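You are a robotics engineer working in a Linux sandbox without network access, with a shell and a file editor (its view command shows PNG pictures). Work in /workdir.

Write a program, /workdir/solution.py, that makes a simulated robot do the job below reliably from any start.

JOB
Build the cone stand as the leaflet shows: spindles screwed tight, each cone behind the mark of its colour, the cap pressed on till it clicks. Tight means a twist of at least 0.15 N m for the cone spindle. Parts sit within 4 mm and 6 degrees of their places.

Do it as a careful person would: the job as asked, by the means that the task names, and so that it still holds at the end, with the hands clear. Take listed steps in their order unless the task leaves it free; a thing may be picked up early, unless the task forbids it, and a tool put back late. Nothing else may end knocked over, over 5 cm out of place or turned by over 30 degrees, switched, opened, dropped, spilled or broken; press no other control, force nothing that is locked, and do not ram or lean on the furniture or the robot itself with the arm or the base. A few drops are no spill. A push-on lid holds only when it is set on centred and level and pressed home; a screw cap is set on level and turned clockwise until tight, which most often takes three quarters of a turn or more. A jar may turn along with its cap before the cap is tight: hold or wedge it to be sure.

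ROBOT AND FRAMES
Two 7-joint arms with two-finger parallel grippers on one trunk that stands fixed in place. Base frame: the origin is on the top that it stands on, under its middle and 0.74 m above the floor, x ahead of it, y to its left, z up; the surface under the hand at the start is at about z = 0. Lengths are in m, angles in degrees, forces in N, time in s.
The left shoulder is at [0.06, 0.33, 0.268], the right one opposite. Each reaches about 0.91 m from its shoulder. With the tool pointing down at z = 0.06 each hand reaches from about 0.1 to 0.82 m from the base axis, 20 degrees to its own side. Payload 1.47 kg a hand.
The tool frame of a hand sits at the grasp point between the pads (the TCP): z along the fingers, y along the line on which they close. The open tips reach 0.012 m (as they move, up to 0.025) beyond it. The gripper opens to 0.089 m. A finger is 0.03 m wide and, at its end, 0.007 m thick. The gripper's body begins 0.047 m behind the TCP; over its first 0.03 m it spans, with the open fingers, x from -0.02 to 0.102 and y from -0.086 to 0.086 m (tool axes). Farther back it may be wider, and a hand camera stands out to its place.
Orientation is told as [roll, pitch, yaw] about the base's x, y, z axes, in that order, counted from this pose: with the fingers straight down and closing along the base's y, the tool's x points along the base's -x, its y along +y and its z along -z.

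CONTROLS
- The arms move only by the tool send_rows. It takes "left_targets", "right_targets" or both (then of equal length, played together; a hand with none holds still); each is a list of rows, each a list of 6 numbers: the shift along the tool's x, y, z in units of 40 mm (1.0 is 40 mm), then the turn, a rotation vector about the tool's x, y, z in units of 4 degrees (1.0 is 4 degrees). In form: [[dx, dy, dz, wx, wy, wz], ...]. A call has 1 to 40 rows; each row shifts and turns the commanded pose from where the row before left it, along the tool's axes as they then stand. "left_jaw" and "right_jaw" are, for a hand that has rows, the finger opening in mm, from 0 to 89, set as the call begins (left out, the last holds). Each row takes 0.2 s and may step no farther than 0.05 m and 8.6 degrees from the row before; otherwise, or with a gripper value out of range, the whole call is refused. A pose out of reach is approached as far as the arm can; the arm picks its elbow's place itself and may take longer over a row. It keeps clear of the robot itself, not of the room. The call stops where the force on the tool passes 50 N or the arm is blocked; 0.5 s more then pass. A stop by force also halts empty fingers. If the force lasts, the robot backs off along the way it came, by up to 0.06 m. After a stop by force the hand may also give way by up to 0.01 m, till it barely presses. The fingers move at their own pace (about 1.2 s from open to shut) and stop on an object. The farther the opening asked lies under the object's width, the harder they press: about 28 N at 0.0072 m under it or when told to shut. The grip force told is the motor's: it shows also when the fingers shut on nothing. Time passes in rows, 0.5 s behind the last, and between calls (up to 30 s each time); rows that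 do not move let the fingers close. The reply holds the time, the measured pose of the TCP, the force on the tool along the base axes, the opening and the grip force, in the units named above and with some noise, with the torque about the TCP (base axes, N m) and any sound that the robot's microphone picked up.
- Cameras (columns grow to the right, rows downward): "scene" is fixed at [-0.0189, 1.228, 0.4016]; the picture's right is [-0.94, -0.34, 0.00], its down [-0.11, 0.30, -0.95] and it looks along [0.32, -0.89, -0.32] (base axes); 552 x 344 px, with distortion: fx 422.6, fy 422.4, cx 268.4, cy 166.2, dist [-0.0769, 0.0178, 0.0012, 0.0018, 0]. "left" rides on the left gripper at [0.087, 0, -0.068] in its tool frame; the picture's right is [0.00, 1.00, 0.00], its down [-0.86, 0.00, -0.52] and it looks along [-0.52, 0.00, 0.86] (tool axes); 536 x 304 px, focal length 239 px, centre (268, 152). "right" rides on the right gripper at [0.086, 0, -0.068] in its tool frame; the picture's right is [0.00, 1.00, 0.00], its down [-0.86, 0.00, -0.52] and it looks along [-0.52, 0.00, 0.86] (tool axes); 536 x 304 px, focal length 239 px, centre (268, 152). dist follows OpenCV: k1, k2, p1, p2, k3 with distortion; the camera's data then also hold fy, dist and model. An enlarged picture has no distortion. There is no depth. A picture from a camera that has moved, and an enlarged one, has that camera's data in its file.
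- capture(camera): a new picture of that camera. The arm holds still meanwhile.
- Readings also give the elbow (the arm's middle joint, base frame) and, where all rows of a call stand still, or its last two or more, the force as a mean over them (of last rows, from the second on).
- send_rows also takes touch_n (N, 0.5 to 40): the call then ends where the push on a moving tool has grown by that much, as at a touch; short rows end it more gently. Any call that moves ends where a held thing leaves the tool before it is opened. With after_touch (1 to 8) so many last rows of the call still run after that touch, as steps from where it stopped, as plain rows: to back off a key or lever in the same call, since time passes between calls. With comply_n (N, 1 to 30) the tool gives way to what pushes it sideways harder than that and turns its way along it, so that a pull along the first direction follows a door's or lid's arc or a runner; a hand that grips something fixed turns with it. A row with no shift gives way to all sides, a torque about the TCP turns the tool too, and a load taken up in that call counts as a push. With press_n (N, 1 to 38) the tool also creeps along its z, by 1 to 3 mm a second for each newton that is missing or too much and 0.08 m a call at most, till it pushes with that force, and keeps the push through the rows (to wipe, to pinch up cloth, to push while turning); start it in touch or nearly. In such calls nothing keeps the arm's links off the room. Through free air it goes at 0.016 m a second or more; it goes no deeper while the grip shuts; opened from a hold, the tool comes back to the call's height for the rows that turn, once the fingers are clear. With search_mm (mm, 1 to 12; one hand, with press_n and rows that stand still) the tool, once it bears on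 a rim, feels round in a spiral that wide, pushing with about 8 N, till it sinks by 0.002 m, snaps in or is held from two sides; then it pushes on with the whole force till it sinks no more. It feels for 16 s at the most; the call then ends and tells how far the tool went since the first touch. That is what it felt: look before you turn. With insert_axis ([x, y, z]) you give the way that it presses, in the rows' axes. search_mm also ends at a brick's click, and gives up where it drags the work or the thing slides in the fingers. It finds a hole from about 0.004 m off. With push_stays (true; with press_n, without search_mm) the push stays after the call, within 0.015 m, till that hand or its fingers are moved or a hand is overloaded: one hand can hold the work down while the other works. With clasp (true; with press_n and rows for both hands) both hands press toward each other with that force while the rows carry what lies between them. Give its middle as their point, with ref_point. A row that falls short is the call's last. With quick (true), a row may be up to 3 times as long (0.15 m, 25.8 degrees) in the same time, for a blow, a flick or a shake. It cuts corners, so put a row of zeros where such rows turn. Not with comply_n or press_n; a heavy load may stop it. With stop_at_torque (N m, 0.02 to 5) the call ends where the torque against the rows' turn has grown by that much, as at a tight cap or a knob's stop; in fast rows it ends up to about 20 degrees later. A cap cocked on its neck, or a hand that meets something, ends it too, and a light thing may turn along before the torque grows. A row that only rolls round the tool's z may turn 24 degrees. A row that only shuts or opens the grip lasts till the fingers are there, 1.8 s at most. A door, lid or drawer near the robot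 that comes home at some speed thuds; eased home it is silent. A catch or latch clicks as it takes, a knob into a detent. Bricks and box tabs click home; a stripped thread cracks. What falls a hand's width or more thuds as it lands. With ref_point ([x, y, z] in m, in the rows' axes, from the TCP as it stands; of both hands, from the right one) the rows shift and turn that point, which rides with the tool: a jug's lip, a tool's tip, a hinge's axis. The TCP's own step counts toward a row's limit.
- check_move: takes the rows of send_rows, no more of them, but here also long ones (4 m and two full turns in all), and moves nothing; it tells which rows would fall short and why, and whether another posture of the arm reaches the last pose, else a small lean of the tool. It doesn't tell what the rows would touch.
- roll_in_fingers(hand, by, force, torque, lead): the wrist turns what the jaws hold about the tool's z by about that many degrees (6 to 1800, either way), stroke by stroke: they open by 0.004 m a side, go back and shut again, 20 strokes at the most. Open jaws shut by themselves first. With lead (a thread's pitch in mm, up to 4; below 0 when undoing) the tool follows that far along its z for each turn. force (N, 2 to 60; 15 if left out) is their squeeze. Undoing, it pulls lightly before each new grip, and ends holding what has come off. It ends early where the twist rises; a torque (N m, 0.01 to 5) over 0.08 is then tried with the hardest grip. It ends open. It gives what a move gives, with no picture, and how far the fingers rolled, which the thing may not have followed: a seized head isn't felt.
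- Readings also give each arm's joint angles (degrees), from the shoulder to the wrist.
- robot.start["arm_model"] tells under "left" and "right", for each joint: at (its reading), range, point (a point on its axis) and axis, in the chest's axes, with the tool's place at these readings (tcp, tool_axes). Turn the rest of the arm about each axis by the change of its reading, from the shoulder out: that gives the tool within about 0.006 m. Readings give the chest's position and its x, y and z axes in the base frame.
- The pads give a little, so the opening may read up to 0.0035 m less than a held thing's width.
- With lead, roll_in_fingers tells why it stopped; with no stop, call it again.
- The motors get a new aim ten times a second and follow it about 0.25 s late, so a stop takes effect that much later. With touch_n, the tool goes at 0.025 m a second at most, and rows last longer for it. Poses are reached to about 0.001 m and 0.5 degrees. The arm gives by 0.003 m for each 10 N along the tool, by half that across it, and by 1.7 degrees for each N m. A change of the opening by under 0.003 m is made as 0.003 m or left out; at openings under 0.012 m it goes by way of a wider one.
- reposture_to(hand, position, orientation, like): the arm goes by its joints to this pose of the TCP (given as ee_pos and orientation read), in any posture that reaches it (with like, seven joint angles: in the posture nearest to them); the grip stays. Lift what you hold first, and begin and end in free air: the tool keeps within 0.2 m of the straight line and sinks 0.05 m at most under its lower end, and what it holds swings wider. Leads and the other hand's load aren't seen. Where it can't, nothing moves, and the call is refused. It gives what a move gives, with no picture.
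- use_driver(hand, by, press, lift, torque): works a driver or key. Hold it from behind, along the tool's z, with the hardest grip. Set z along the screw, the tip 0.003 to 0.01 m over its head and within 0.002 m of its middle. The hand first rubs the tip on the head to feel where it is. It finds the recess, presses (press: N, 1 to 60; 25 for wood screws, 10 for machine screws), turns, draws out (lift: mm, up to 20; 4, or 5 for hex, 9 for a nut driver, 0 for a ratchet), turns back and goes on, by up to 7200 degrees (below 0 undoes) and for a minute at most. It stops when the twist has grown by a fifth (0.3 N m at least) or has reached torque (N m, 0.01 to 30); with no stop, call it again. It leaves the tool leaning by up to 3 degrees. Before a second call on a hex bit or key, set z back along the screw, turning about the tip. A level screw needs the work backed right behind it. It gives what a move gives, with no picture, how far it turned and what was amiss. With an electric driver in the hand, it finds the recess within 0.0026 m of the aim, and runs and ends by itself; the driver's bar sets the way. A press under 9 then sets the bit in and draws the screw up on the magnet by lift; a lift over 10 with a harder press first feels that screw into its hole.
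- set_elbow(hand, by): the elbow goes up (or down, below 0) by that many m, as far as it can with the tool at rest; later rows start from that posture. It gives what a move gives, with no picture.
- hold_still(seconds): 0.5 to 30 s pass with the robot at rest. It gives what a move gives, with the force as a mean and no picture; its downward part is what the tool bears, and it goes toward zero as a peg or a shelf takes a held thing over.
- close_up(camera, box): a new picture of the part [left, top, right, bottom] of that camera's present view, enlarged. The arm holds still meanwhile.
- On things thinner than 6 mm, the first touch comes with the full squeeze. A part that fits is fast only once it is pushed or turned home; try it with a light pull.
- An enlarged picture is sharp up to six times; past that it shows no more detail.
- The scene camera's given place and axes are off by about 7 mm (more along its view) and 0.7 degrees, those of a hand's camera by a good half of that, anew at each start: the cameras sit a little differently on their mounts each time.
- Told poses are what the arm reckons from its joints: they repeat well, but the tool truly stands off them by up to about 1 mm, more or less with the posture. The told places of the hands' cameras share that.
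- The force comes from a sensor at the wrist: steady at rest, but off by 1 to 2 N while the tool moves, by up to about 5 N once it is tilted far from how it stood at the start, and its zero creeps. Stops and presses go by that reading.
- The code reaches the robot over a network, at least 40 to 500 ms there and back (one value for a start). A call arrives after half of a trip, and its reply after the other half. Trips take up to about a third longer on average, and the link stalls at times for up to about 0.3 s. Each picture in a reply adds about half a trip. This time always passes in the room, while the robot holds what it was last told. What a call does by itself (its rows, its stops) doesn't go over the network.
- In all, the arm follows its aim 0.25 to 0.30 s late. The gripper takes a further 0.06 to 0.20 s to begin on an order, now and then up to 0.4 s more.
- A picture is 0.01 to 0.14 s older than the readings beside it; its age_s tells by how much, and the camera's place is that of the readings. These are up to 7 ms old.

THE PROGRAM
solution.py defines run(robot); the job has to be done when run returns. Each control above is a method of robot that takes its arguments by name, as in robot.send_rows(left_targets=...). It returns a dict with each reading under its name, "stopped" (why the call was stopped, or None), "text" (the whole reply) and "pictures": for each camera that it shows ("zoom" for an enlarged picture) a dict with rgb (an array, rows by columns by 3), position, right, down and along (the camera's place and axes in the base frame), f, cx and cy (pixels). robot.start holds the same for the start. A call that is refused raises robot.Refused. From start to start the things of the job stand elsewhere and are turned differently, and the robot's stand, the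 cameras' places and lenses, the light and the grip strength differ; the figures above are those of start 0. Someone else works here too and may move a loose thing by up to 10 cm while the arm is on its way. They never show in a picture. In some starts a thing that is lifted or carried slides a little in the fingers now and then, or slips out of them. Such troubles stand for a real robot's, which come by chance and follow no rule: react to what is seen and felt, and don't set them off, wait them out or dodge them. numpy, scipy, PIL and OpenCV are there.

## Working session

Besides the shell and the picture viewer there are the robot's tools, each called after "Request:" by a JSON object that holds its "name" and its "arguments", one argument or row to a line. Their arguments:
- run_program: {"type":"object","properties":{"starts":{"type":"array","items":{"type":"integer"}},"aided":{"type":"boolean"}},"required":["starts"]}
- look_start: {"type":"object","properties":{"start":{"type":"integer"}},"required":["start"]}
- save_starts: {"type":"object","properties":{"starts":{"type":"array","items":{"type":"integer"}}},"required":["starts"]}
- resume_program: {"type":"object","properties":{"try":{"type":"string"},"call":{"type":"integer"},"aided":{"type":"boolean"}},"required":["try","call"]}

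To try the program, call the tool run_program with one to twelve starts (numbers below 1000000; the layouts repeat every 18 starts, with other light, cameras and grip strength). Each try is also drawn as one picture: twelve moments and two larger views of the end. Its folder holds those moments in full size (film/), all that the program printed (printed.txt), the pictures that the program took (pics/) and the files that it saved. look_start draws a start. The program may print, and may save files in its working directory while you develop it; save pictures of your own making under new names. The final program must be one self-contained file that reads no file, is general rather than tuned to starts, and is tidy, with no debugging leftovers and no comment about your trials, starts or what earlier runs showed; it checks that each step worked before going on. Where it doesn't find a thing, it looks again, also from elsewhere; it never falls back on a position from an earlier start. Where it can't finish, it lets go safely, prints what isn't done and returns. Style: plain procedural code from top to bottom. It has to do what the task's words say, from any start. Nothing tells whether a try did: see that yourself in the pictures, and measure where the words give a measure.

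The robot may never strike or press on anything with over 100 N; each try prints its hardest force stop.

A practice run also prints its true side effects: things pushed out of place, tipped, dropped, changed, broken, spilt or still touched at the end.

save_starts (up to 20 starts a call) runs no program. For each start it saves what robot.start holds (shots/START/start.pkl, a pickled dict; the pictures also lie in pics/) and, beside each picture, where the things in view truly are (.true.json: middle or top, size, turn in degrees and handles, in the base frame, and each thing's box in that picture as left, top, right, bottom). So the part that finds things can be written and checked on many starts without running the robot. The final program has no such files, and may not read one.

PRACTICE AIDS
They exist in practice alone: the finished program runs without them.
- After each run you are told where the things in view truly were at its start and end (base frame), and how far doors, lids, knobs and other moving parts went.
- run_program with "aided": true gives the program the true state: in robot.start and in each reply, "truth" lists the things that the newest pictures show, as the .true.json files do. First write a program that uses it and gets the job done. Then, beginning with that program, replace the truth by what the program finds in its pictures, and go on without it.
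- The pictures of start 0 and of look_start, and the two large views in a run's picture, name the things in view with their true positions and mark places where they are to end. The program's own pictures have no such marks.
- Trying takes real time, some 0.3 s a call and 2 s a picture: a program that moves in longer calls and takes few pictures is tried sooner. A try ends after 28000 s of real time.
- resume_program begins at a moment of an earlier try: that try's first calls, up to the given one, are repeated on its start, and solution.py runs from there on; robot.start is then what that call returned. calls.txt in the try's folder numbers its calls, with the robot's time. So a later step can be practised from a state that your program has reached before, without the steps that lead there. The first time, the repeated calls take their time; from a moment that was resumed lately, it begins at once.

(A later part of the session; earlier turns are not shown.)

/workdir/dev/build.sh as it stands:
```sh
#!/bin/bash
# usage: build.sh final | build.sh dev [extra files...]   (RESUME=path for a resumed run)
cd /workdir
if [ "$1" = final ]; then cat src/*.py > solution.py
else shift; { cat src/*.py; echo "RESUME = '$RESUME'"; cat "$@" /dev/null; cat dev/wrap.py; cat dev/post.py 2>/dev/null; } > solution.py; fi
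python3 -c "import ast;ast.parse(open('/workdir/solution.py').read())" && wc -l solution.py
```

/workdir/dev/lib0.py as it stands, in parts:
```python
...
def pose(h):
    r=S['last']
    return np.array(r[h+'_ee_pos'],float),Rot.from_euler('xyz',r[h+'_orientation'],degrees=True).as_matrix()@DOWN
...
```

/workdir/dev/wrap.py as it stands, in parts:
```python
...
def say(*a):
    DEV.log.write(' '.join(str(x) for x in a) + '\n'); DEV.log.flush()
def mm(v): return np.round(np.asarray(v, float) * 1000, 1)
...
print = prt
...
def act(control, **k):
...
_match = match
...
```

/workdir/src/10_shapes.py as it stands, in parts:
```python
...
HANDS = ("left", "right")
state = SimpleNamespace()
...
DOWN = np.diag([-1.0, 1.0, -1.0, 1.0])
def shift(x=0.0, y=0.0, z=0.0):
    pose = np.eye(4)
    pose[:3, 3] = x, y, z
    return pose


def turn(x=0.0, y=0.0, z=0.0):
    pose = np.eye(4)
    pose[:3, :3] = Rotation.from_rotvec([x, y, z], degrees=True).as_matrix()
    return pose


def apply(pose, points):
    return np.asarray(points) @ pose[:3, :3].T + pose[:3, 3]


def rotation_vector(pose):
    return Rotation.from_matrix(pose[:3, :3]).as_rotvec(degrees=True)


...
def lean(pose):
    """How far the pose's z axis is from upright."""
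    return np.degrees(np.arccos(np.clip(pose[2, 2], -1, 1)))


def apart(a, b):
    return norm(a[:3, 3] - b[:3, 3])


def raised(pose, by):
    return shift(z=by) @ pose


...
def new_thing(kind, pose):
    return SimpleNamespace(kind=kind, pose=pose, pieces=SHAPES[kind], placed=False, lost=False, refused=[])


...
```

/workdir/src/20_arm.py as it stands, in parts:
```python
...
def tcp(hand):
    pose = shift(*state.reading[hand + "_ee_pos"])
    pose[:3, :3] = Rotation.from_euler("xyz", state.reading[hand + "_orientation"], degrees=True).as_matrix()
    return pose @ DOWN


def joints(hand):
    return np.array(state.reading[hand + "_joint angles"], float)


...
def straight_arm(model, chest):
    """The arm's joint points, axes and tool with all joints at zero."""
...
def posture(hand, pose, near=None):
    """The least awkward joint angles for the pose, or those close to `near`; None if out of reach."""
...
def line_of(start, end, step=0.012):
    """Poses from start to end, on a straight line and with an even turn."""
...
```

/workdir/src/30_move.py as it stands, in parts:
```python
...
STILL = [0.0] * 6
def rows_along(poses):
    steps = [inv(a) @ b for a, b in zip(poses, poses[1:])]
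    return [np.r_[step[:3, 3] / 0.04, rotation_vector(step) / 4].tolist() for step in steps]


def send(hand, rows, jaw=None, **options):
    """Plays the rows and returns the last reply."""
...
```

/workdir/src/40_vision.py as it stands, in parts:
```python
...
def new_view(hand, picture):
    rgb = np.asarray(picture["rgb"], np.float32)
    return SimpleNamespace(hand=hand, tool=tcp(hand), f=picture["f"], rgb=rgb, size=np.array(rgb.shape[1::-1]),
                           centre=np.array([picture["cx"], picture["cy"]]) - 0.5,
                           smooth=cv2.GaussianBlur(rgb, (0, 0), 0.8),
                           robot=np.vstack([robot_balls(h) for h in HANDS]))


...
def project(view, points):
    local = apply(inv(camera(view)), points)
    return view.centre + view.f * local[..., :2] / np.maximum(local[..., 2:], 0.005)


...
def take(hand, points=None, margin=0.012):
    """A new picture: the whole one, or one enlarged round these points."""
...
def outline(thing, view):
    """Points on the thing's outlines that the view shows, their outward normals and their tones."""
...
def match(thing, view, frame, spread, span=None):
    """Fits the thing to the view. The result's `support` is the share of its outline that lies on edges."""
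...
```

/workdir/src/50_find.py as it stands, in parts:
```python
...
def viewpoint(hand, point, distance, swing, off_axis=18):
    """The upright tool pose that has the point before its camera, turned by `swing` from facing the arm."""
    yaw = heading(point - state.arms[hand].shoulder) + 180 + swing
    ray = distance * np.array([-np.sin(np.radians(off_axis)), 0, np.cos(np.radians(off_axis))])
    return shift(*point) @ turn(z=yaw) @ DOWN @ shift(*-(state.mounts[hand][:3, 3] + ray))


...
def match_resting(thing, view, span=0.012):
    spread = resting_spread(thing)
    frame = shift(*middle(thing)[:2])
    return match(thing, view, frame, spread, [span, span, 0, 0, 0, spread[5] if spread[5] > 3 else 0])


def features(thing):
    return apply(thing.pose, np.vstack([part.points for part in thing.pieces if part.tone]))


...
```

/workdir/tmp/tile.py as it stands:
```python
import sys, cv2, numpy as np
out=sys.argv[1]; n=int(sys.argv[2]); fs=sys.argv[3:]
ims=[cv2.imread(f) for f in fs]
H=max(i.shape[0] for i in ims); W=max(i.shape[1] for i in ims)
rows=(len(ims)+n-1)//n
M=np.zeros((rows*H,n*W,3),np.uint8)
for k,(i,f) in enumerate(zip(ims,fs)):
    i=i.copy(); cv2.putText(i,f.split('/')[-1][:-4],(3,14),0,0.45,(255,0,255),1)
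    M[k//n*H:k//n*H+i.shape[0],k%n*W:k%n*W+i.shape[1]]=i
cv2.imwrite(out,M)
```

Request:
{"name": "run_program", "arguments": {
  "starts": [0],
  "aided": true
}}

```text
start 0: the program ran to its end; ended at 133 s after 102 calls; force stops 0; side effects: ts spindle is still touched; picture: runs/009_start0/film.png
truly, at the start (base frame, m): cone dish middle [0.206, 0.694, 0.007], turned -67.0 degrees; thread cone middle [0.378, 0.373, 0.084], turned 3.0 degrees; cone dish middle [0.384, 0.706, 0.007], turned 2.0 degrees; thread cone middle [0.402, 0.495, 0.084], turned 12.0 degrees; lower pole middle [0.385, 0.275, 0.087], turned -90.0 degrees; upper pole middle [0.385, 0.185, 0.094], turned -90.0 degrees; thread guide bar middle [0.231, 0.037, 0.008], turned -13.0 degrees; cone spindle middle [0.326, 0.293, 0.048], turned 1.0 degrees; cone spindle middle [0.274, 0.195, 0.048], turned -2.0 degrees; pole cap middle [0.16, 0.202, 0.009], turned 53.0 degrees; leaflet middle [0.62, 0.361, 0.133], turned -89.0 degrees; cone stand base middle [0.225, 0.4, 0.026], turned -90.0 degrees; base foam middle [0.29, -0.145, 0.012], turned 0.0 degrees; latex layer middle [0.29, -0.233, 0.012], turned 0.0 degrees
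truly, at the end (base frame, m): cone dish middle [0.115, 0.687, 0.007], turned -67.0 degrees; thread cone middle [0.378, 0.373, 0.084], turned 3.0 degrees; cone dish middle [0.224, 0.314, 0.025], turned -66.0 degrees; thread cone middle [0.402, 0.495, 0.084], turned 12.0 degrees; lower pole middle [0.385, 0.275, 0.087], turned -90.0 degrees; upper pole middle [0.385, 0.185, 0.094], turned -90.0 degrees; thread guide bar middle [0.231, 0.037, 0.008], turned -13.0 degrees; cone spindle middle [0.223, 0.484, 0.087], turned 31.0 degrees; cone spindle middle [0.274, 0.195, 0.048], turned -2.0 degrees; pole cap middle [0.16, 0.202, 0.009], turned 53.0 degrees; cone stand base middle [0.224, 0.4, 0.026], turned -90.0 degrees; pocket spring middle [0.355, -0.576, 0.05], turned -150.0 degrees; pocket spring middle [0.355, -0.492, 0.05], turned 140.0 degrees; pocket spring middle [0.355, -0.408, 0.05], turned 0.0 degrees; leaflet middle [0.62, 0.361, 0.133], turned -89.0 degrees; pocket spring middle [0.355, -0.324, 0.05], turned 70.0 degrees
........................................................................................................................................................................................................................................................................................................................................................................................................................................................................................................................................................................................................................
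```

```bash
cd /workdir; cut -c1-260 runs/009_start0/log.txt | grep -v "^#.*send_r l {targets: 1} " | head -150; python3 tmp/tile.py tmp/a.png 3 runs/009_start0/o0*.jpg
```

```text
#1 t1 send_r l {targets: 3} p[436.  468.8 399.8] F[-0.3, 0.0, -0.1] M[0.0, -0.05, 0.0] g88.8   
#2 t3 send_r r {targets: 4} p[456.4  75.6 400.9] F[-0.1, -0.4, -0.2] M[0.06, -0.01, -0.01] g88.8   
#3 t6 repost r {like: [-50, -45, 0, 130, 0, 80, 0]} p[ 253.  -559.7  400.3] F[-0.3, 0.3, 0.0] M[-0.04, -0.03, -0.02] g88.8 q[-50 -45   0 130   0  80   0]  
#4 t7 send_r r {targets: 1} p[ 253.  -559.8  399.8] F[-0.1, 0.2, 0.1] M[-0.04, 0.0, -0.03] g88.8   
#5 t11 repost l {like: [0, -45, 0, 130, 0, 80, 0]} p[360.7 330.2 399.7] F[0.1, 0.0, -0.3] M[-0.03, 0.01, 0.0] g88.8 q[  0 -45   0 130   0  80   0]  
#8 t14 repost l {like: [-50, -45, 0, 130, 0, 80, 0]} p[252.9 560.3 399.8] F[0.0, 0.1, 0.1] M[-0.02, 0.01, -0.01] g88.8 q[-50 -45   0 130   0  80   0]  
#11 t18 repost l {like: [50, -45, 0, 130, 0, 80, 0]} p[252.8  99.6 399.7] F[0.0, 0.0, -0.4] M[-0.02, -0.01, 0.01] g88.8 q[ 48 -45   1 130   1  80  -1]  
#14 t22 repost l {like: [-23, -64, 0, 154, 0, 90, 0]} p[223.4 399.9 276.6] F[-0.1, -0.2, 0.1] M[0.0, 0.0, 0.0] g88.8 q[-23 -64   0 154   0  90   0]  
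   match o0 v5 base sup 0.95 n 206 share 1.00 d [4.7 3.9 9.2] [ 0.1 -0.1  0.2] at [229.7 404.    9.2]
#17 t25 repost l {like: [-36, -62, -1, 159, -1, 83, 68]} p[215.  444.1 238.4] F[0.0, 0.0, 0.3] M[0.0, -0.02, 0.0] g88.8 q[-36 -62   0 159   0  82  67]  
   match o1 v6 base sup 0.94 n 140 share 1.00 d [-1.5 -0.8  0.6] [-0.1 -0.1  0.1] at [224.  400.7   0.6]
#20 t30 repost l {like: [-11, -61, 1, 159, 1, 82, -68]} p[251.3 363.  239. ] F[0.1, 0.3, 0.2] M[-0.04, 0.02, -0.01] g88.8 q[-11 -61   1 159   0  82 -67]  
   match o2 v7 base sup 0.95 n 152 share 1.00 d [ 0.1 -0.8  0. ] [ 0.  -0.1  0.1] at [225.4 399.4   0. ]
#23 t33 repost l {like: [-31, -73, 0, 175, 0, 78, -58]} p[199.5 414.3 160.4] F[0.0, -0.2, 0.3] M[0.02, 0.0, 0.01] g88.8 q[-32 -72   1 175   1  78 -59]  
   match o3 v8 base sup 0.93 n 198 share 1.00 d [ 0.2  0.5 -0.2] [-0.  -0.1  0.1] at [225.4 400.3  -0.2]
#26 t36 repost l {like: [-23, -64, -1, 175, -1, 70, 0]} p[227.5 402.5 148. ] F[0.0, 0.1, 0.1] M[-0.01, -0.01, -0.01] g88.8 q[-23 -64  -1 175  -1  70   0]  
   match o4 v9 base sup 0.96 n 219 share 1.00 d [-0.1  0.2 -0.1] [-0.  -0.1 -0. ] at [225.2 400.1  -0.1]
#29 t39 repost l {like: [-16, -74, 1, 176, 1, 79, 57]} p[214.6 372.4 160.5] F[0.1, -0.2, 0.3] M[0.02, 0.02, -0.01] g88.8 q[-17 -74   1 176   1  78  57]  
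   match o5 v10 base sup 0.96 n 147 share 0.90 d [-0.1 -0.1  0.3] [-0.  -0.2  0.1] at [225.2 399.8   0.3]
mount [ 1.8 -0.1 10.6] [-0.07 -0.05  0.23] base [225.2 399.9   0. ] [  0.       0.     -89.9605]
CHECKPOINT 31 calibrated real 57
plan dish tilt -10 cost 2.1597343186566347
#32 t47 repost l {like: [-61, 5, -8, 129, 2, 56, 3]} p[212.2 711.3 115.1] F[0.0, -0.4, 0.2] M[0.06, -0.01, 0.0] g88.8 q[-56   5 -13 129   2  56   3]  
#34 t50 send_r l {targets: 1, jaw: 40.0} p[210.8 712.4 115. ] F[0.1, -0.2, 0.4] M[0.05, 0.0, -0.01] g40.3   
   match o6 v12 dish sup 1.00 n 91 share 0.88 d [-0.1  1.   0. ] [0. 0. 0.] at [205.9 695.    0. ]
can True
#39 t55 send_r l {targets: 7, touch_n: 6} p[207.2 699.   32.2] F[0.3, -0.1, 0.4] M[0.02, 0.03, -0.01] g40.3   
  arrive err [ 0.3  0.  -0.7] [-0.1  0.2  0. ]
#40 t56 send_r l {targets: 1, jaw: 0.0} p[207.2 698.9  32.1] F[0.2, -0.1, 0.2] M[0.01, 0.02, -0.01] g0.0   
  closed err [ 0.2  0.1 -0.6] [-0.1  0.2  0. ]
#41 t58 send_r l {targets: 4} p[206.7 698.9  66.7] F[0.2, -0.5, 0.1] M[0.08, 0.02, -0.01] g0.0   
#42 t59 send_r l {targets: 2} p[206.2 698.4 116.8] F[0.0, -0.2, 0.0] M[0.04, -0.01, 0.0] g0.0   
#43 t61 repost l {like: [-42, -32, -2, 164, 0, 58, 6]} p[228.  487.5 116.3] F[0.3, -0.3, 0.1] M[0.05, 0.04, -0.02] g0.0 q[-42 -32  -2 164   0  58   6]  
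   match o7 v13 dish sup 0.04 n 50 share 0.48 d [-0.1  0.  -0.5] [-0.7  0.1  0.1] at [225.  485.4  78.5]
#46 t63 send_r l {targets: 2} p[228.3 486.9  78.4] F[0.3, -0.3, -0.1] M[0.03, 0.03, 0.01] g0.0   
  hover err [-0.7  0.8 -0.7] [ 0.14 -0.29  0.33]
  hover err [ 0.2 -0.7  0.8] [-0.15  0.21 -0.17]
#48 t65 hold_s l {seconds: 0.5} p[227.7 488.4  76.9] F[0.2, -0.4, 0.1] M[0.06, 0.01, -0.01] g0.0   
     bottom [224.8 485.6  43.2] dF [-0.1  0.   0.3]
     bottom [225.  485.2  40.8] dF [0.1 0.3 0.3]
     bottom [224.9 485.2  39.7] dF [0.2 0.1 0.6]
     bottom [225.1 485.4  37.7] dF [ 0.2 -0.2  0.2]
     bottom [225.3 485.8  37. ] dF [-0.5 -0.3  3.6]
     bottom [226.1 486.1  36.6] dF [-1.5 -1.3  8.3]
#55 t72 send_r l {targets: 1, jaw: 40.0} p[228.9 489.1  68.2] F[0.2, -0.3, 0.2] M[0.05, 0.01, -0.01] g39.9   
#56 t74 send_r l {targets: 5} p[237.2 498.2 148.8] F[0.0, -0.2, -0.1] M[0.04, 0.0, 0.0] g39.9   
   match o8 v14 dish sup 0.12 n 94 share 0.91 d [6.9 7.1 0. ] [0. 0. 0.] at [232.1 492.   18. ]
CHECKPOINT 57 dish real 112
plan dish tilt -20 cost 2.830090866216465
#58 t80 repost l {like: [-46, 35, -2, 86, -1, 79, -6]} p[411.3 731.6 112.2] F[0.1, -0.3, -0.1] M[0.05, 0.0, -0.02] g39.9 q[-46  35  -3  85   0  79  -6]  
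   match o9 v16 dish sup 0.96 n 75 share 0.73 d [-0.5 -0.4  0. ] [0. 0. 0.] at [383.5 705.6   0. ]
can True
#64 t85 send_r l {targets: 7, touch_n: 6} p[389.1 710.9  32.3] F[0.4, -0.5, 0.5] M[0.1, 0.02, -0.03] g39.9   
  arrive err [-0.4 -0.2  0.3] [-0.13  0.1   0.19]
#65 t87 send_r l {targets: 1, jaw: 0.0} p[389.9 711.1  32.3] F[0.5, -0.3, 0.7] M[0.07, 0.02, -0.01] g24.8   
  closed err [0.3 0.2 0.1] [-0.13  0.1   0.19]
#66 t88 send_r l {targets: 4} p[389.4 710.7  67.3] F[0.1, -0.3, -0.1] M[0.06, -0.01, -0.02] g24.8   
#67 t90 send_r l {targets: 4} p[388.6 709.9 216. ] F[0.1, -0.7, -0.9] M[0.08, 0.03, -0.03] g24.8   
#68 t92 repost l {like: [14, -45, 0, 154, -5, 90, -15]} p[232.  310.8 216.9] F[0.4, -0.1, 0.3] M[0.01, 0.02, 0.01] g24.8 q[ 14 -45   0 154  -5  90 -15]  
#69 t94 send_r l {targets: 3} p[232.5 310.5 110.5] F[0.3, 0.0, 0.5] M[0.01, -0.03, 0.0] g24.8   
   match o10 v17 dish sup 0.62 n 81 share 0.77 d [-1.6 -0.1  0.8] [-0.1  0.6  0.2] at [223.9 315.9  78. ]
#71 t95 send_r l {targets: 2} p[234.  309.1  77.9] F[0.1, 0.0, 0.5] M[0.0, -0.04, 0.01] g24.8   
  hover err [0.2 0.3 0.5] [-0.07 -0.22  0.08]
  hover err [ 0.3 -0.6 -0.8] [-0.07 -0.22  0.08]
#73 t97 hold_s l {seconds: 0.5} p[234.8 309.6  79. ] F[0.0, 0.0, 0.0] M[0.02, -0.03, 0.01] g24.8   
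     bottom [225.8 315.1  44.4] dF [ 0.3 -0.1  0. ]
     bottom [225.8 315.2  43.5] dF [-0.4  0.   3.6]
     bottom [226.8 314.5  42.7] dF [-0.9 -0.1  8.3]
#77 t102 send_r l {targets: 1, jaw: 40.0} p[235.4 309.2  75.2] F[0.4, 0.0, 0.6] M[0.01, 0.02, 0.01] g39.7   
#78 t103 send_r l {targets: 5} p[260.1 294.4 153.1] F[0.2, 0.1, 0.3] M[-0.01, 0.0, 0.01] g39.7   
   match o11 v18 dish sup 0.66 n 71 share 0.70 d [-0.8 -0.3  0. ] [0. 0. 0.] at [224.4 314.6  18. ]
CHECKPOINT 79 dish real 159
plan spindle tilt 0 cost 2.0638048114475165
#80 t108 send_r l {targets: 2} p[259.6 294.8 202.9] F[0.3, 0.1, 0.1] M[0.0, 0.02, 0.01] g39.7   
#81 t110 repost l {like: [7, -41, 1, 156, 0, 65, 29]} p[326.2 293.2 203.3] F[0.3, -0.1, -0.1] M[0.02, 0.04, 0.0] g39.7 q[  7 -40   1 156   0  65  28]  
   match o12 v20 spindle sup 0.75 n 131 share 0.88 d [0.9 0.3 0. ] [ 0.  0. -0.] at [326.9 293.3   0.5]
can True
#87 t116 send_r l {targets: 7, touch_n: 6} p[326.7 293.6  87.4] F[0.5, 0.0, 0.2] M[0.0, 0.05, -0.01] g39.7   
  arrive err [-0.1 -0.3  0.1] [0.  0.  0.2]
#88 t117 send_r l {targets: 1, jaw: 0.0} p[326.7 293.7  87.2] F[0.3, 0.1, 0.4] M[0.0, 0.04, -0.01] g18.5   
  closed err [-0.1 -0.4  0.3] [ 0.   0.  -0.3]
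#89 t119 send_r l {targets: 4} p[326.3 293.6 122.2] F[0.8, -0.2, 0.1] M[0.03, 0.11, -0.01] g18.5   
#90 t120 send_r l {targets: 4} p[326.2 292.6 271.3] F[0.1, -0.1, -0.4] M[0.01, 0.02, -0.01] g18.5   
#91 t122 repost l {like: [-43, -52, 0, 150, 0, 82, 7]} p[224.7 485.4 272.4] F[0.1, 0.0, 0.4] M[0.01, 0.0, 0.0] g18.5 q[-42 -52  -1 150  -1  82   8]  
#92 t124 send_r l {targets: 3} p[224.8 484.9 168.2] F[-0.1, -0.4, -0.2] M[0.02, 0.0, 0.0] g18.5   
   match o13 v21 spindle sup 0.76 n 85 share 0.62 d [ 1.9 -0.2 -0.8] [ 0.  -1.7  0. ] at [224.7 485.2  82.3]
#94 t125 send_r l {targets: 2} p[224.  482.9 131.3] F[0.3, 0.0, 0.1] M[0.0, 0.02, -0.01] g18.5   
  hover err [ 0.3  0.6 -0.5] [-0.16  0.03  0.17]
  hover err [-0.1 -0.7  0.3] [-0.34  0.04 -0.53]
#96 t127 hold_s l {seconds: 0.5} p[223.  483.1 130.5] F[0.0, -0.1, 0.3] M[0.01, -0.01, 0.0] g18.5   
     bottom [225.2 484.8  43.3] dF [ 0.1 -0.1 -0.1]
     bottom [225.4 484.9  42.5] dF [ 0.1 -0.1 -0.5]
     bottom [225.3 485.9  41. ] dF [ 0.2  4.  -2.9]
     bottom [225.3 485.9  41. ] dF [-1.6  3.4 -0.4]
     bottom [225.3 485.9  41. ] dF [-2.5  2.5  2.1]
     bottom [225.4 486.   41. ] dF [-3.7  1.6  4.5]
CHECKPOINT 102 spindle on stud real 210
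END real 210 calls 102 views 22
```

View /workdir/tmp/a.png

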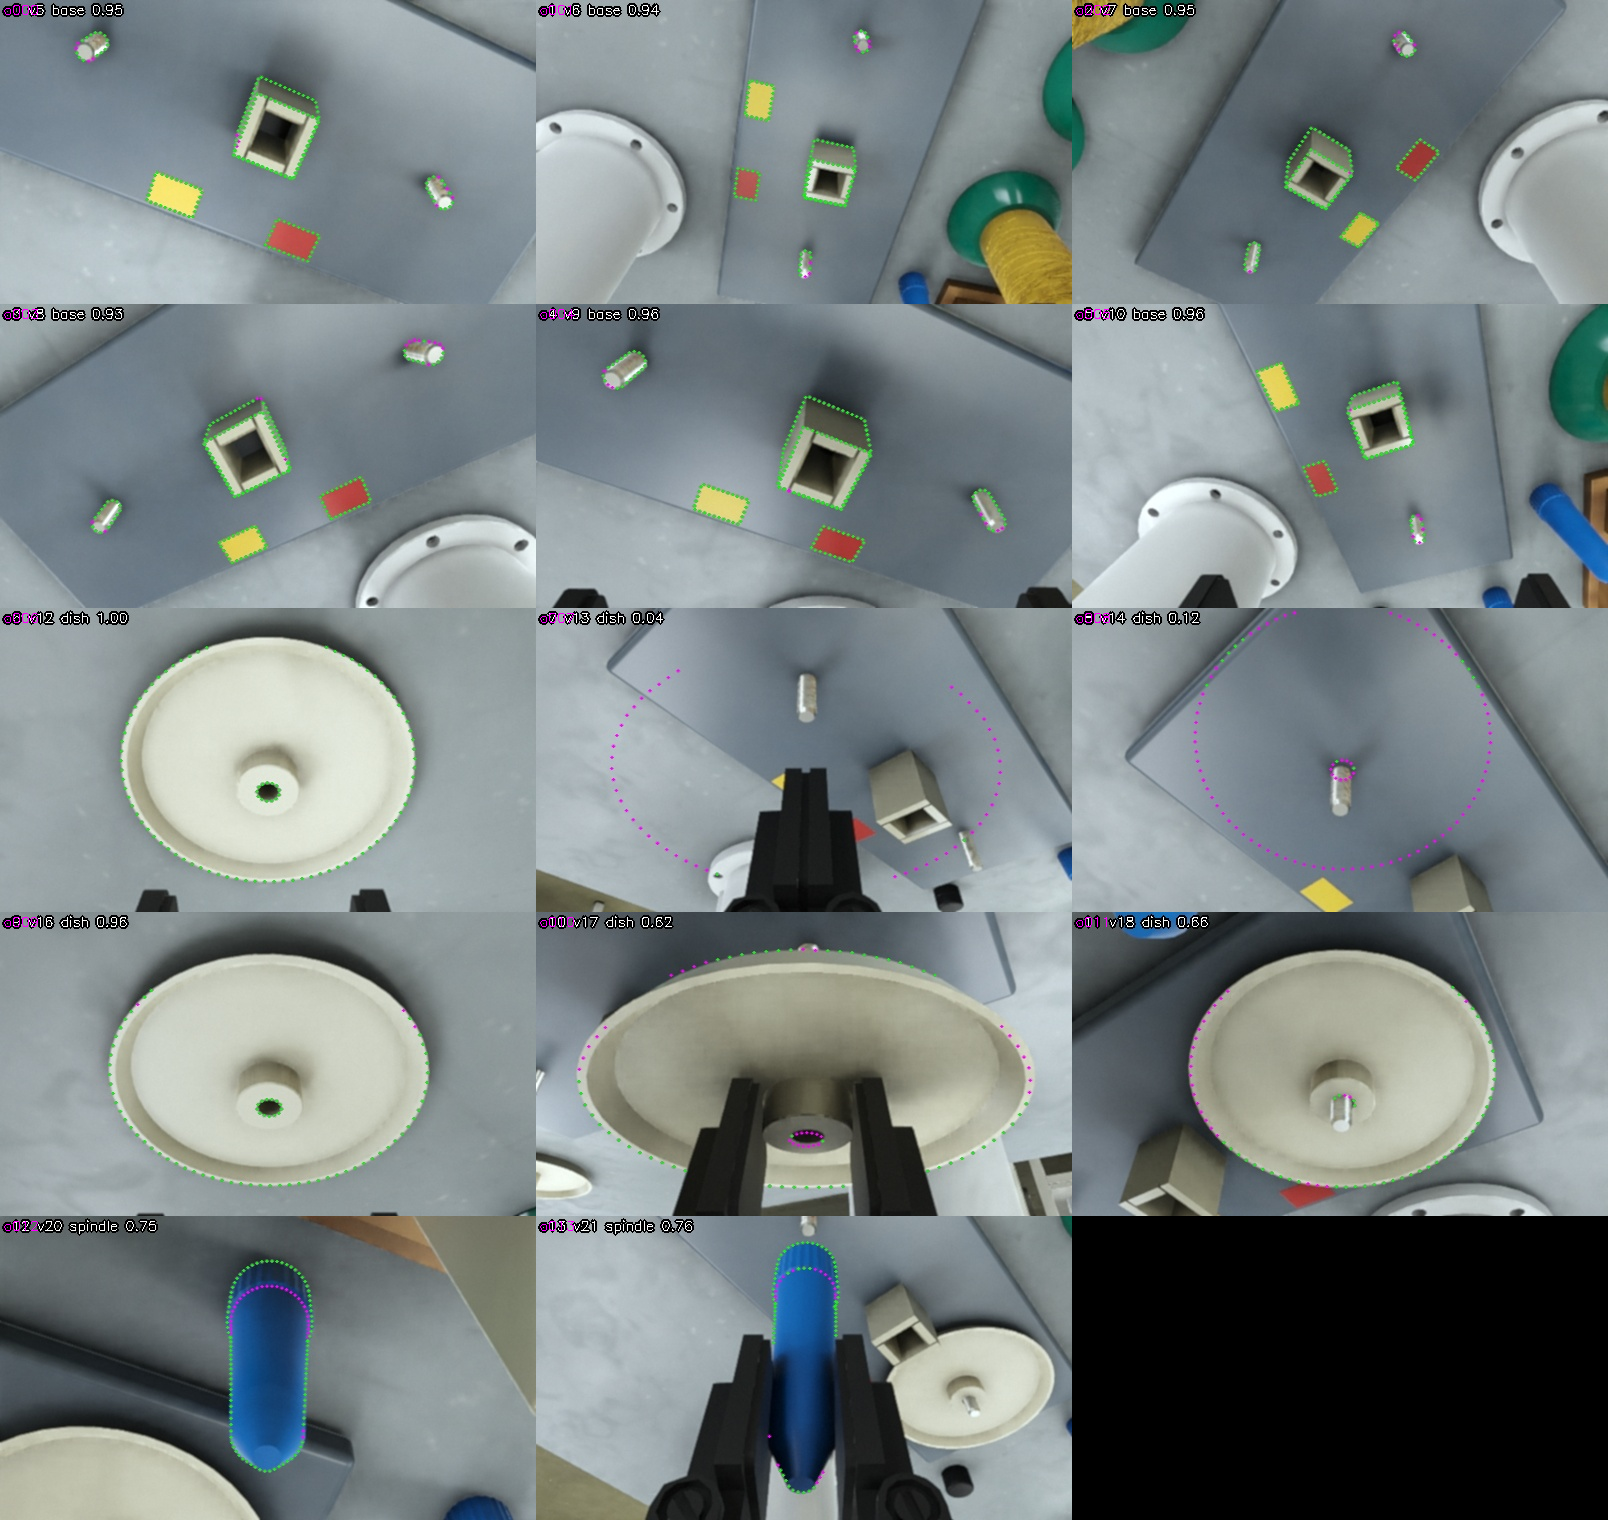

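```bash
cd /workdir; tail -3 runs/009_start0/calls.txt | cut -c1-200; cat > dev/x2.py <<'E'
def run(robot): pass
def resumed():
    B=state.base.pose;h='left'
    for k in range(3):
        r=act('roll_in_fingers',hand=h,by=[360,1800,1800][k],force=30,torque=0.25,lead=1.25)
        say('joints',joints(h))
        if 'twist' in r['text'] or 'tight' in r['text']:break
    take(h,apply(B,[[-.085,0,.018],[-.085,0,.13]]),.03)
    state.loads[h]=None
    send(h,[STILL],jaw=.04)
    send(h,rows_along(line_of(tcp(h),raised(tcp(h),.1),.04)))
    match_resting(state.base,take(h,features(state.base)))
    goal=shift(.26,.5,.25)@turn(z=200)@DOWN
    def err(tag):
        d=inv(goal)@tcp(h);say('   ',tag,mm(tcp(h)[:3,3]-goal[:3,3]),rotation_vector(d).round(2))
    act('reposture_to',hand=h,position=goal[:3,3].tolist(),orientation=[0,0,200],like=posture(h,goal).tolist());err('rep')
    act('hold_still',seconds=1);err('hold')
    for k in range(3):send(h,[STILL]*2);err('still')
    for d in [(0,0,-.03),(0,0,-.01),(.02,0,0),(0,.02,0),(0,0,.03)]:
        g2=shift(*d)@goal;send(h,rows_along(line_of(goal,g2,.01)));goal=g2;err(f'moved {d}')
        send(h,[STILL]*3);err('  still')
    for d in [(.0003,0,0)]*4+[(-.0003,0,0)]*4+[(0,.0003,0)]*4+[(0,0,-.0005)]*4:
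        g2=shift(*d)@goal;send(h,rows_along([goal,g2]));goal=g2;err(f'small {d}')
E
RESUME=/workdir/runs/009_start0/c102.pkl dev/build.sh dev dev/truthworld.py dev/x1.py dev/x2.py
```

```text
100 130.7 s send_rows
101 131.6 s send_rows
102 132.5 s send_rows
1113 solution.py
```

Request:
{"name": "resume_program", "arguments": {
  "try": "009_start0",
  "call": 102,
  "aided": true
}}

```text
start 0: the program ran to its end; ended at 326 s after 38 calls; force stops 0; side effects: none; picture: runs/010_start0/film.png
truly, at the start (base frame, m): cone dish middle [0.206, 0.694, 0.007], turned -67.0 degrees; thread cone middle [0.378, 0.373, 0.084], turned 3.0 degrees; cone dish middle [0.384, 0.706, 0.007], turned 2.0 degrees; thread cone middle [0.402, 0.495, 0.084], turned 12.0 degrees; lower pole middle [0.385, 0.275, 0.087], turned -90.0 degrees; upper pole middle [0.385, 0.185, 0.094], turned -90.0 degrees; thread guide bar middle [0.231, 0.037, 0.008], turned -13.0 degrees; cone spindle middle [0.326, 0.293, 0.048], turned 1.0 degrees; cone spindle middle [0.274, 0.195, 0.048], turned -2.0 degrees; pole cap middle [0.16, 0.202, 0.009], turned 53.0 degrees; leaflet middle [0.62, 0.361, 0.133], turned -89.0 degrees; cone stand base middle [0.225, 0.4, 0.026], turned -90.0 degrees; base foam middle [0.29, -0.145, 0.012], turned 0.0 degrees; latex layer middle [0.29, -0.233, 0.012], turned 0.0 degrees
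truly, at the end (base frame, m): cone dish middle [0.115, 0.687, 0.007], turned -67.0 degrees; thread cone middle [0.378, 0.373, 0.084], turned 3.0 degrees; cone dish middle [0.224, 0.314, 0.025], turned -66.0 degrees; thread cone middle [0.402, 0.495, 0.084], turned 12.0 degrees; lower pole middle [0.385, 0.275, 0.087], turned -90.0 degrees; upper pole middle [0.385, 0.185, 0.094], turned -90.0 degrees; thread guide bar middle [0.231, 0.037, 0.008], turned -13.0 degrees; cone spindle middle [0.223, 0.485, 0.079], turned 31.0 degrees; cone spindle middle [0.274, 0.195, 0.048], turned -2.0 degrees; pole cap middle [0.16, 0.202, 0.009], turned 53.0 degrees; cone stand base middle [0.224, 0.4, 0.026], turned -90.0 degrees; pocket spring middle [0.355, -0.576, 0.05], turned -150.0 degrees; pocket spring middle [0.355, -0.492, 0.05], turned 140.0 degrees; pocket spring middle [0.355, -0.408, 0.05], turned 0.0 degrees; leaflet middle [0.62, 0.361, 0.133], turned -89.0 degrees; pocket spring middle [0.355, -0.324, 0.05], turned 70.0 degrees
........................................................................................................................................................................................................................................................................................................................................................................................................................................................................................................................................................................................................................
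```

```bash
cd /workdir; d=$(ls -d runs/* | tail -1); cut -c1-500 $d/log.txt | grep -v "^#.*send_r l {targets: [1-3]} "
```

```text
#103 t152 roll_i l {by: 360, force: 30, torque: 0.25, lead: 1.25} p[222.7 484.7 125.2] F[0.6, 0.0, 0.1] M[-0.01, 0.08, -0.01] g26.9   fingers rolled: 360.0 | strokes: 3
joints [  -6.4  -59.9  -42.3  170.7  -39.8   65.3 -142.3]
#104 t216 roll_i l {by: 1800, force: 30, torque: 0.25, lead: 1.25} p[223.1 484.5 121.7] F[0.4, -0.6, 0.1] M[0.08, 0.04, 0.0] g27.5   fingers rolled: 940.0 | strokes: 6
joints [   2.7  -67.4  -51.6  169.5  -48.8   72.4 -175.5]
#105 t288 roll_i l {by: 1800, force: 30, torque: 0.25, lead: 1.25} p[222.3 485.2 120.4] F[0.3, -0.3, -0.1] M[0.04, 0.03, -0.01] g27.5  STOP the twist at the wrist rose to the torque asked for fingers rolled: 846.0 | strokes: 7 | stopped: the twist at the wrist rose to the torque asked for
joints [ -12.5  -55.9  -38.   171.8  -34.6   60.4 -107.4]
#107 t289 send_r l {targets: 1, jaw: 40.0} p[222.3 485.2 120.4] F[0.2, -0.3, 0.0] M[0.04, 0.02, -0.01] g39.7   
   match o0 v1 base sup 0.98 n 113 share 0.38 d [-0.6  0.3  0. ] [0.  0.  0.5] at [224.6 400.1   0. ]
#110 t293 repost l {like: [-41, -44, 1, 150, 1, 74, -21]} p[260.4 499.7 250.3] F[0.6, -0.4, 0.1] M[0.05, 0.07, -0.01] g39.7 q[-40 -44   0 149   0  74 -20]  
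    rep [ 0.4 -0.3  0.3] [ 0.1 -0.1 -0.2]
#111 t295 hold_s l {seconds: 1} p[260.3 499.6 250.3] F[0.6, -0.3, 0.0] M[0.04, 0.07, -0.01] g39.7   
    hold [ 0.3 -0.4  0.3] [ 0.1 -0.1  0. ]
    still [ 0.3 -0.4  0.3] [ 0.1 -0.1  0. ]
    still [ 0.3 -0.4  0.3] [ 0.1 -0.1  0. ]
    still [ 0.3 -0.4  0.3] [ 0.1 -0.1  0. ]
    moved (0, 0, -0.03) [ 0.2 -0.3 -0.1] [ 0.1 -0.2  0. ]
      still [ 0.3 -0.3  0.3] [ 0.1 -0.1  0. ]
    moved (0, 0, -0.01) [-0.4 -0.6 -0.3] [ 0.1 -0.2  0. ]
      still [-0.4 -0.5 -0.1] [ 0.1 -0.1  0. ]
    moved (0.02, 0, 0) [ 0.7 -0.3 -0.5] [ 0.1 -0.2  0. ]
      still [ 0.2 -0.3 -0.1] [ 0.1 -0.1  0. ]
    moved (0, 0.02, 0) [0.3 0.3 0. ] [ 0.1 -0.1 -0.1]
      still [ 0.3  0.  -0.1] [ 0.1 -0.1  0. ]
    moved (0, 0, 0.03) [ 0.3 -0.1  0.1] [ 0.1 -0.1  0. ]
      still [ 0.3  0.  -0.2] [ 0.1 -0.1  0. ]
    small (0.0003, 0, 0) [-0.   0.  -0.2] [ 0.1 -0.1  0. ]
    small (0.0003, 0, 0) [-0.3  0.  -0.2] [ 0.1 -0.1  0. ]
    small (0.0003, 0, 0) [0.3 0.4 0. ] [ 0.1 -0.1  0. ]
    small (0.0003, 0, 0) [-0.1  0.4  0. ] [ 0.1 -0.1  0. ]
    small (-0.0003, 0, 0) [0.3 0.4 0. ] [ 0.1 -0.1  0. ]
    small (-0.0003, 0, 0) [0.6 0.4 0. ] [ 0.1 -0.1  0. ]
    small (-0.0003, 0, 0) [-0.2 -0.2 -0.1] [ 0.1 -0.1 -0.1]
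    small (-0.0003, 0, 0) [ 0.2 -0.3 -0.2] [ 0.1 -0.1  0. ]
    small (0, 0.0003, 0) [ 0.2 -0.6 -0.1] [ 0.1 -0.1  0. ]
    small (0, 0.0003, 0) [ 0.   0.3 -0.1] [ 0.1 -0.1 -0.1]
    small (0, 0.0003, 0) [ 0.   0.  -0.1] [ 0.1 -0.1  0. ]
    small (0, 0.0003, 0) [ 0.1 -0.3 -0.1] [ 0.1 -0.1  0. ]
    small (0, 0, -0.0005) [ 0.1 -0.3  0.4] [ 0.1 -0.1  0. ]
    small (0, 0, -0.0005) [-0.3 -0.3 -0.2] [ 0.1 -0.1  0. ]
    small (0, 0, -0.0005) [-0.3 -0.2  0.4] [ 0.1 -0.1  0. ]
    small (0, 0, -0.0005) [-0.1 -0.3 -0.1] [ 0.1 -0.1  0. ]
END real 438 calls 140 views 2
```

```bash
cd /workdir; cat > dev/x2.py <<'E'
def run(robot): pass
def resumed():
    B=state.base.pose;h='left'
    state.loads[h]=None
    send(h,[STILL],jaw=.04)
    send(h,rows_along(line_of(tcp(h),raised(tcp(h),.1),.04)))
    goal=viewpoint(h,apply(B,[0,0,.03]),.2,0)
    act('reposture_to',hand=h,position=goal[:3,3].tolist(),orientation=Rotation.from_matrix((goal@DOWN)[:3,:3]).as_euler('xyz',degrees=True).tolist(),like=posture(h,goal).tolist())
    g0=goal
    for d in [(0,0,0)]+[(.0003,0,0)]*5+[(-.0003,0,0)]*3+[(0,.0003,0)]*4+[(.01,0,0),(-.01,0,0)]:
        g2=shift(*d)@goal;send(h,rows_along([goal,g2])+[STILL]*2);goal=g2
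        pic=act('close_up',camera=h,box=[168,40,368,153])['pictures']['zoom']
        v=new_view(h,pic);out=[]
        told=shift(*pic['position']);told[:3,:3]=np.array([pic[k] for k in('right','down','along')]).T
        for tool in (goal,tcp(h),told@inv(MOUNT0)):
            v.tool=tool;state.base.pose=B
            _match(state.base,v,shift(*B[:3,3]),[.01,.01,0,0,0,3],[.004,.004,0,0,0,0]);out.append(np.round((state.base.pose[:2,3]-B[:2,3])*1e3,2))
        say('cmd',mm(goal[:3,3]-g0[:3,3]),'read',mm(tcp(h)[:3,3]-g0[:3,3]),'cam',mm((told@inv(MOUNT0))[:3,3]-g0[:3,3]),'base by cmd/read/cam',*out,joints(h))
E
cat >> dev/x2.py <<'E'
MOUNT0=shift(.0866,0,-.0683)@turn(y=-31.15)@turn(z=90)
E
RESUME=/workdir/runs/009_start0/c102.pkl dev/build.sh dev dev/truthworld.py dev/x1.py dev/x2.py
```

```text
1109 solution.py
```

Request:
{"name": "resume_program", "arguments": {
  "try": "009_start0",
  "call": 102,
  "aided": true
}}

```text
start 0: the program ran to its end; ended at 163 s after 33 calls; force stops 0; side effects: none; picture: runs/011_start0/film.png
truly, at the start (base frame, m): cone dish middle [0.206, 0.694, 0.007], turned -67.0 degrees; thread cone middle [0.378, 0.373, 0.084], turned 3.0 degrees; cone dish middle [0.384, 0.706, 0.007], turned 2.0 degrees; thread cone middle [0.402, 0.495, 0.084], turned 12.0 degrees; lower pole middle [0.385, 0.275, 0.087], turned -90.0 degrees; upper pole middle [0.385, 0.185, 0.094], turned -90.0 degrees; thread guide bar middle [0.231, 0.037, 0.008], turned -13.0 degrees; cone spindle middle [0.326, 0.293, 0.048], turned 1.0 degrees; cone spindle middle [0.274, 0.195, 0.048], turned -2.0 degrees; pole cap middle [0.16, 0.202, 0.009], turned 53.0 degrees; leaflet middle [0.62, 0.361, 0.133], turned -89.0 degrees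; cone stand base middle [0.225, 0.4, 0.026], turned -90.0 degrees; base foam middle [0.29, -0.145, 0.012], turned 0.0 degrees; latex layer middle [0.29, -0.233, 0.012], turned 0.0 degrees
truly, at the end (base frame, m): cone dish middle [0.115, 0.687, 0.007], turned -67.0 degrees; thread cone middle [0.378, 0.373, 0.084], turned 3.0 degrees; cone dish middle [0.224, 0.314, 0.025], turned -66.0 degrees; thread cone middle [0.402, 0.495, 0.084], turned 12.0 degrees; lower pole middle [0.385, 0.275, 0.087], turned -90.0 degrees; upper pole middle [0.385, 0.185, 0.094], turned -90.0 degrees; thread guide bar middle [0.231, 0.037, 0.008], turned -13.0 degrees; cone spindle middle [0.223, 0.485, 0.087], turned 31.0 degrees; cone spindle middle [0.274, 0.195, 0.048], turned -2.0 degrees; pole cap middle [0.16, 0.202, 0.009], turned 53.0 degrees; cone stand base middle [0.224, 0.4, 0.026], turned -90.0 degrees; pocket spring middle [0.355, -0.576, 0.05], turned -150.0 degrees; pocket spring middle [0.355, -0.492, 0.05], turned 140.0 degrees; pocket spring middle [0.355, -0.408, 0.05], turned 0.0 degrees; leaflet middle [0.62, 0.361, 0.133], turned -89.0 degrees; pocket spring middle [0.355, -0.324, 0.05], turned 70.0 degrees
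........................................................................................................................................................................................................................................................................................................................................................................................................................................................................................................................................................................................................................
```

```bash
cd /workdir; d=$(ls -d runs/* | tail -1); cut -c1-500 $d/log.txt | grep -v "^#.*send_r l {targets: [1-3]} "
```

```text
#103 t134 send_r l {targets: 1, jaw: 40.0} p[222.9 484.3 126.5] F[0.3, 0.0, 0.2] M[0.0, 0.04, 0.0] g39.7   
#105 t137 repost l {like: [-25, -74, 1, 175, 1, 79, -2]} p[206.4 393.9 160.7] F[0.0, 0.1, 0.0] M[-0.03, -0.02, 0.0] g39.7 q[-24 -74   1 176   1  79  -1]  
cmd [0. 0. 0.] read [ 0.2 -0.1 -0.2] cam [-0.1  0.3  0.1] base by cmd/read/cam [-1.31 -0.46] [-0.91 -0.29] [-1.53 -0.02] [-24.5 -74.2   0.8 175.4   0.7  78.7  -1.6]
cmd [0.3 0.  0. ] read [ 0.2 -0.1 -0.2] cam [-0.1  0.3  0.1] base by cmd/read/cam [-1.01 -0.46] [-0.91 -0.29] [-1.53 -0.02] [-24.5 -74.2   0.8 175.4   0.7  78.7  -1.6]
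cmd [0.6 0.  0. ] read [ 1.   0.4 -0.1] cam [0.6 0.6 0.2] base by cmd/read/cam [-1.59 -0.75] [-1.13 -0.36] [-1.7  -0.04] [-24.5 -73.7   0.8 175.3   0.8  78.4  -1.6]
cmd [0.9 0.  0. ] read [ 1.1  0.4 -0. ] cam [0.7 0.6 0.2] base by cmd/read/cam [-1.35 -0.79] [-1.03 -0.14] [-1.68 -0.03] [-24.5 -73.8   0.8 175.3   0.8  78.4  -1.6]
cmd [1.2 0.  0. ] read [ 1.1  0.4 -0. ] cam [0.7 0.6 0.2] base by cmd/read/cam [-1.06 -0.79] [-1.04 -0.14] [-1.69 -0.04] [-24.5 -73.8   0.8 175.3   0.8  78.4  -1.6]
cmd [1.5 0.  0. ] read [ 1.1  0.4 -0. ] cam [0.7 0.6 0.2] base by cmd/read/cam [-0.75 -0.8 ] [-1.03 -0.14] [-1.68 -0.04] [-24.5 -73.8   0.8 175.3   0.8  78.4  -1.6]
cmd [1.2 0.  0. ] read [ 1.1  0.4 -0. ] cam [0.7 0.6 0.2] base by cmd/read/cam [-1.05 -0.79] [-1.03 -0.14] [-1.69 -0.04] [-24.5 -73.8   0.8 175.3   0.8  78.4  -1.6]
cmd [0.9 0.  0. ] read [ 1.1  0.4 -0. ] cam [0.7 0.6 0.2] base by cmd/read/cam [-1.36 -0.79] [-1.03 -0.13] [-1.69 -0.04] [-24.5 -73.8   0.8 175.3   0.8  78.4  -1.6]
cmd [0.6 0.  0. ] read [ 1.1  0.4 -0. ] cam [0.7 0.6 0.2] base by cmd/read/cam [-1.65 -0.8 ] [-1.03 -0.14] [-1.69 -0.04] [-24.5 -73.8   0.8 175.3   0.8  78.4  -1.6]
cmd [0.6 0.3 0. ] read [ 1.1  0.4 -0. ] cam [0.7 0.6 0.2] base by cmd/read/cam [-1.65 -0.5 ] [-1.03 -0.15] [-1.68 -0.04] [-24.5 -73.8   0.8 175.3   0.8  78.4  -1.6]
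cmd [0.6 0.6 0. ] read [ 1.1  0.4 -0. ] cam [0.7 0.6 0.2] base by cmd/read/cam [-1.66 -0.19] [-1.04 -0.14] [-1.69 -0.04] [-24.5 -73.8   0.8 175.3   0.8  78.4  -1.6]
cmd [0.6 0.9 0. ] read [ 0.7  1.1 -0.2] cam [ 0.5  2.  -0. ] base by cmd/read/cam [-1.3  -0.82] [-1.01 -0.35] [-1.44  0.41] [-24.6 -73.7   0.6 175.3   0.6  78.4  -1.8]
cmd [0.6 1.2 0. ] read [ 0.7  1.1 -0.2] cam [0.5 2.  0.1] base by cmd/read/cam [-1.31 -0.52] [-1.02 -0.35] [-1.47  0.41] [-24.6 -73.7   0.6 175.3   0.6  78.4  -1.8]
cmd [10.6  1.2  0. ] read [10.7  1.  -0.1] cam [10.6  1.8 -0.2] base by cmd/read/cam [-1.36 -0.58] [-1.1 -0.5] [-1.33  0.2 ] [-24.  -69.9   1.4 174.4   1.3  75.5  -1. ]
cmd [0.6 1.2 0. ] read [ 1.1  1.3 -0.4] cam [1.1 1.8 0.1] base by cmd/read/cam [-1.8  -0.69] [-1.03 -0.29] [-1.37  0.06] [-24.6 -73.6   0.6 175.3   0.5  78.2  -1.8]
END real 47 calls 135 views 15
```

```bash
cd /workdir; cat > dev/off.py <<'E'
import sys,time,pickle,json,glob,os,numpy as np
exec(''.join(open(f).read() for f in sorted(glob.glob('/workdir/src/*.py'))+['/workdir/dev/truthworld.py']))
np.set_printoptions(precision=3,suppress=True,linewidth=200)
def mm(v): return np.round(np.asarray(v,float)*1000,1)
_st=pickle.load(open('/workdir/shots/0/start.pkl','rb'))
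state.reading=_st;state.arms={h:straight_arm(_st['arm_model'][h],_st['chest position']) for h in HANDS};state.loads=dict.fromkeys(HANDS);state.mounts={};state.things=[]
def load(run,n,world=True):
    d=pickle.load(open(f'{glob.glob(f"/workdir/runs/{run:03d}_*")[0]}/v{n:03d}.pkl','rb'))
    rgb=d['rgb'].astype(np.float32)
    v=SimpleNamespace(hand=d['hand'],tool=d['tool'],f=d['f'],rgb=rgb,size=np.array(rgb.shape[1::-1]),centre=d['centre'],smooth=cv2.GaussianBlur(rgb,(0,0),.8),robot=d['robot'],d=d,n=n)
    if world:
        state.mounts[v.hand]=d['mount'];state.things=[]
        for k,p,lost,placed in d['things']:
            t=new_thing(k,p);t.lost,t.placed=lost,placed;state.things.append(t)
    return v
def load7(n):
    c=pickle.load(open('/workdir/runs/007_start1/log.pkl','rb'))[n];h=c['cam'];state.reading=c['reading'];state.things=[]
    m=shift(.0866,0,-.0683)@turn(y=-31.15)@turn(z=90)
    state.mounts[h]=m@shift(-.0022,-.00125,-.0067)@turn(-.18,0,-.1)
    return new_view(h,c)
def draw(v,things,s=2,only=True):
    im=cv2.resize(v.rgb.astype(np.uint8)[:,:,::-1],None,fx=s,fy=s,interpolation=cv2.INTER_CUBIC)
    for t in things:
        o=outline(t,v)
        for p in (project(v,apply(t.pose,o.points))+.5)*s-.5: cv2.circle(im,(int(p[0]*8),int(p[1]*8)),8,(255,0,255),-1,cv2.LINE_AA,3)
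    return im
def sheet(ims,n=2,out='/workdir/tmp/a.png'):
    ims=list(ims)
    while len(ims)%n: ims.append(0*ims[0])
    cv2.imwrite(out,np.vstack([np.hstack(ims[k:k+n]) for k in range(0,len(ims),n)]))
E
cat > tmp/d1.py <<'E'
exec(open('dev/off.py').read())
ims=[]
for n in (16,17,18):
    v=load(9,n);t=min([t for t in state.things if t.kind=='dish'],key=lambda t:apart(t.pose,v.tool)+(t.placed and n==17)+(n==18)*abs(t.pose[1,3]-.315)*9)
    state.things=[t]
    p0=t.pose
    s=match(t,v,t.pose@shift(z=.009),[.003,.003,.003,3,3,0],[.004,.004,0,0,0,0]);d=inv(p0)@t.pose;print(n,s.support,mm(t.pose[:3,3]),lean(t.pose),mm(d[:3,3]),rotation_vector(d))
    ims.append(draw(v,[t],1.5))
v=load7(25);t=new_thing('dish',shift(.325,.795));state.things=[t];s=match(t,v,t.pose,[.003,.003,.003,1,1,0],[.004,.004,0,0,0,0]);print(s.support,mm(t.pose[:3,3]),lean(t.pose));ims.append(draw(v,[t],1.5))
sheet(ims)
E
python3 tmp/d1.py
```

```text
16 1.0 [384.  706.    0.5] 0.015066022751914916 [-0.  -0.   0.5] [0.002 0.015 0.   ]
17 0.7631578947368421 [225.3 314.7  78. ] 0.22765383283942803 [ 0.3 -0.2 -0.2] [-0.041  0.082 -0.   ]
18 0.8846153846153846 [225.5 314.2  19.1] 0.08608506438422975 [0.7 0.  1.1] [ 0.082 -0.026 -0.   ]
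0.0 [325. 795.   0.] 0.0
```

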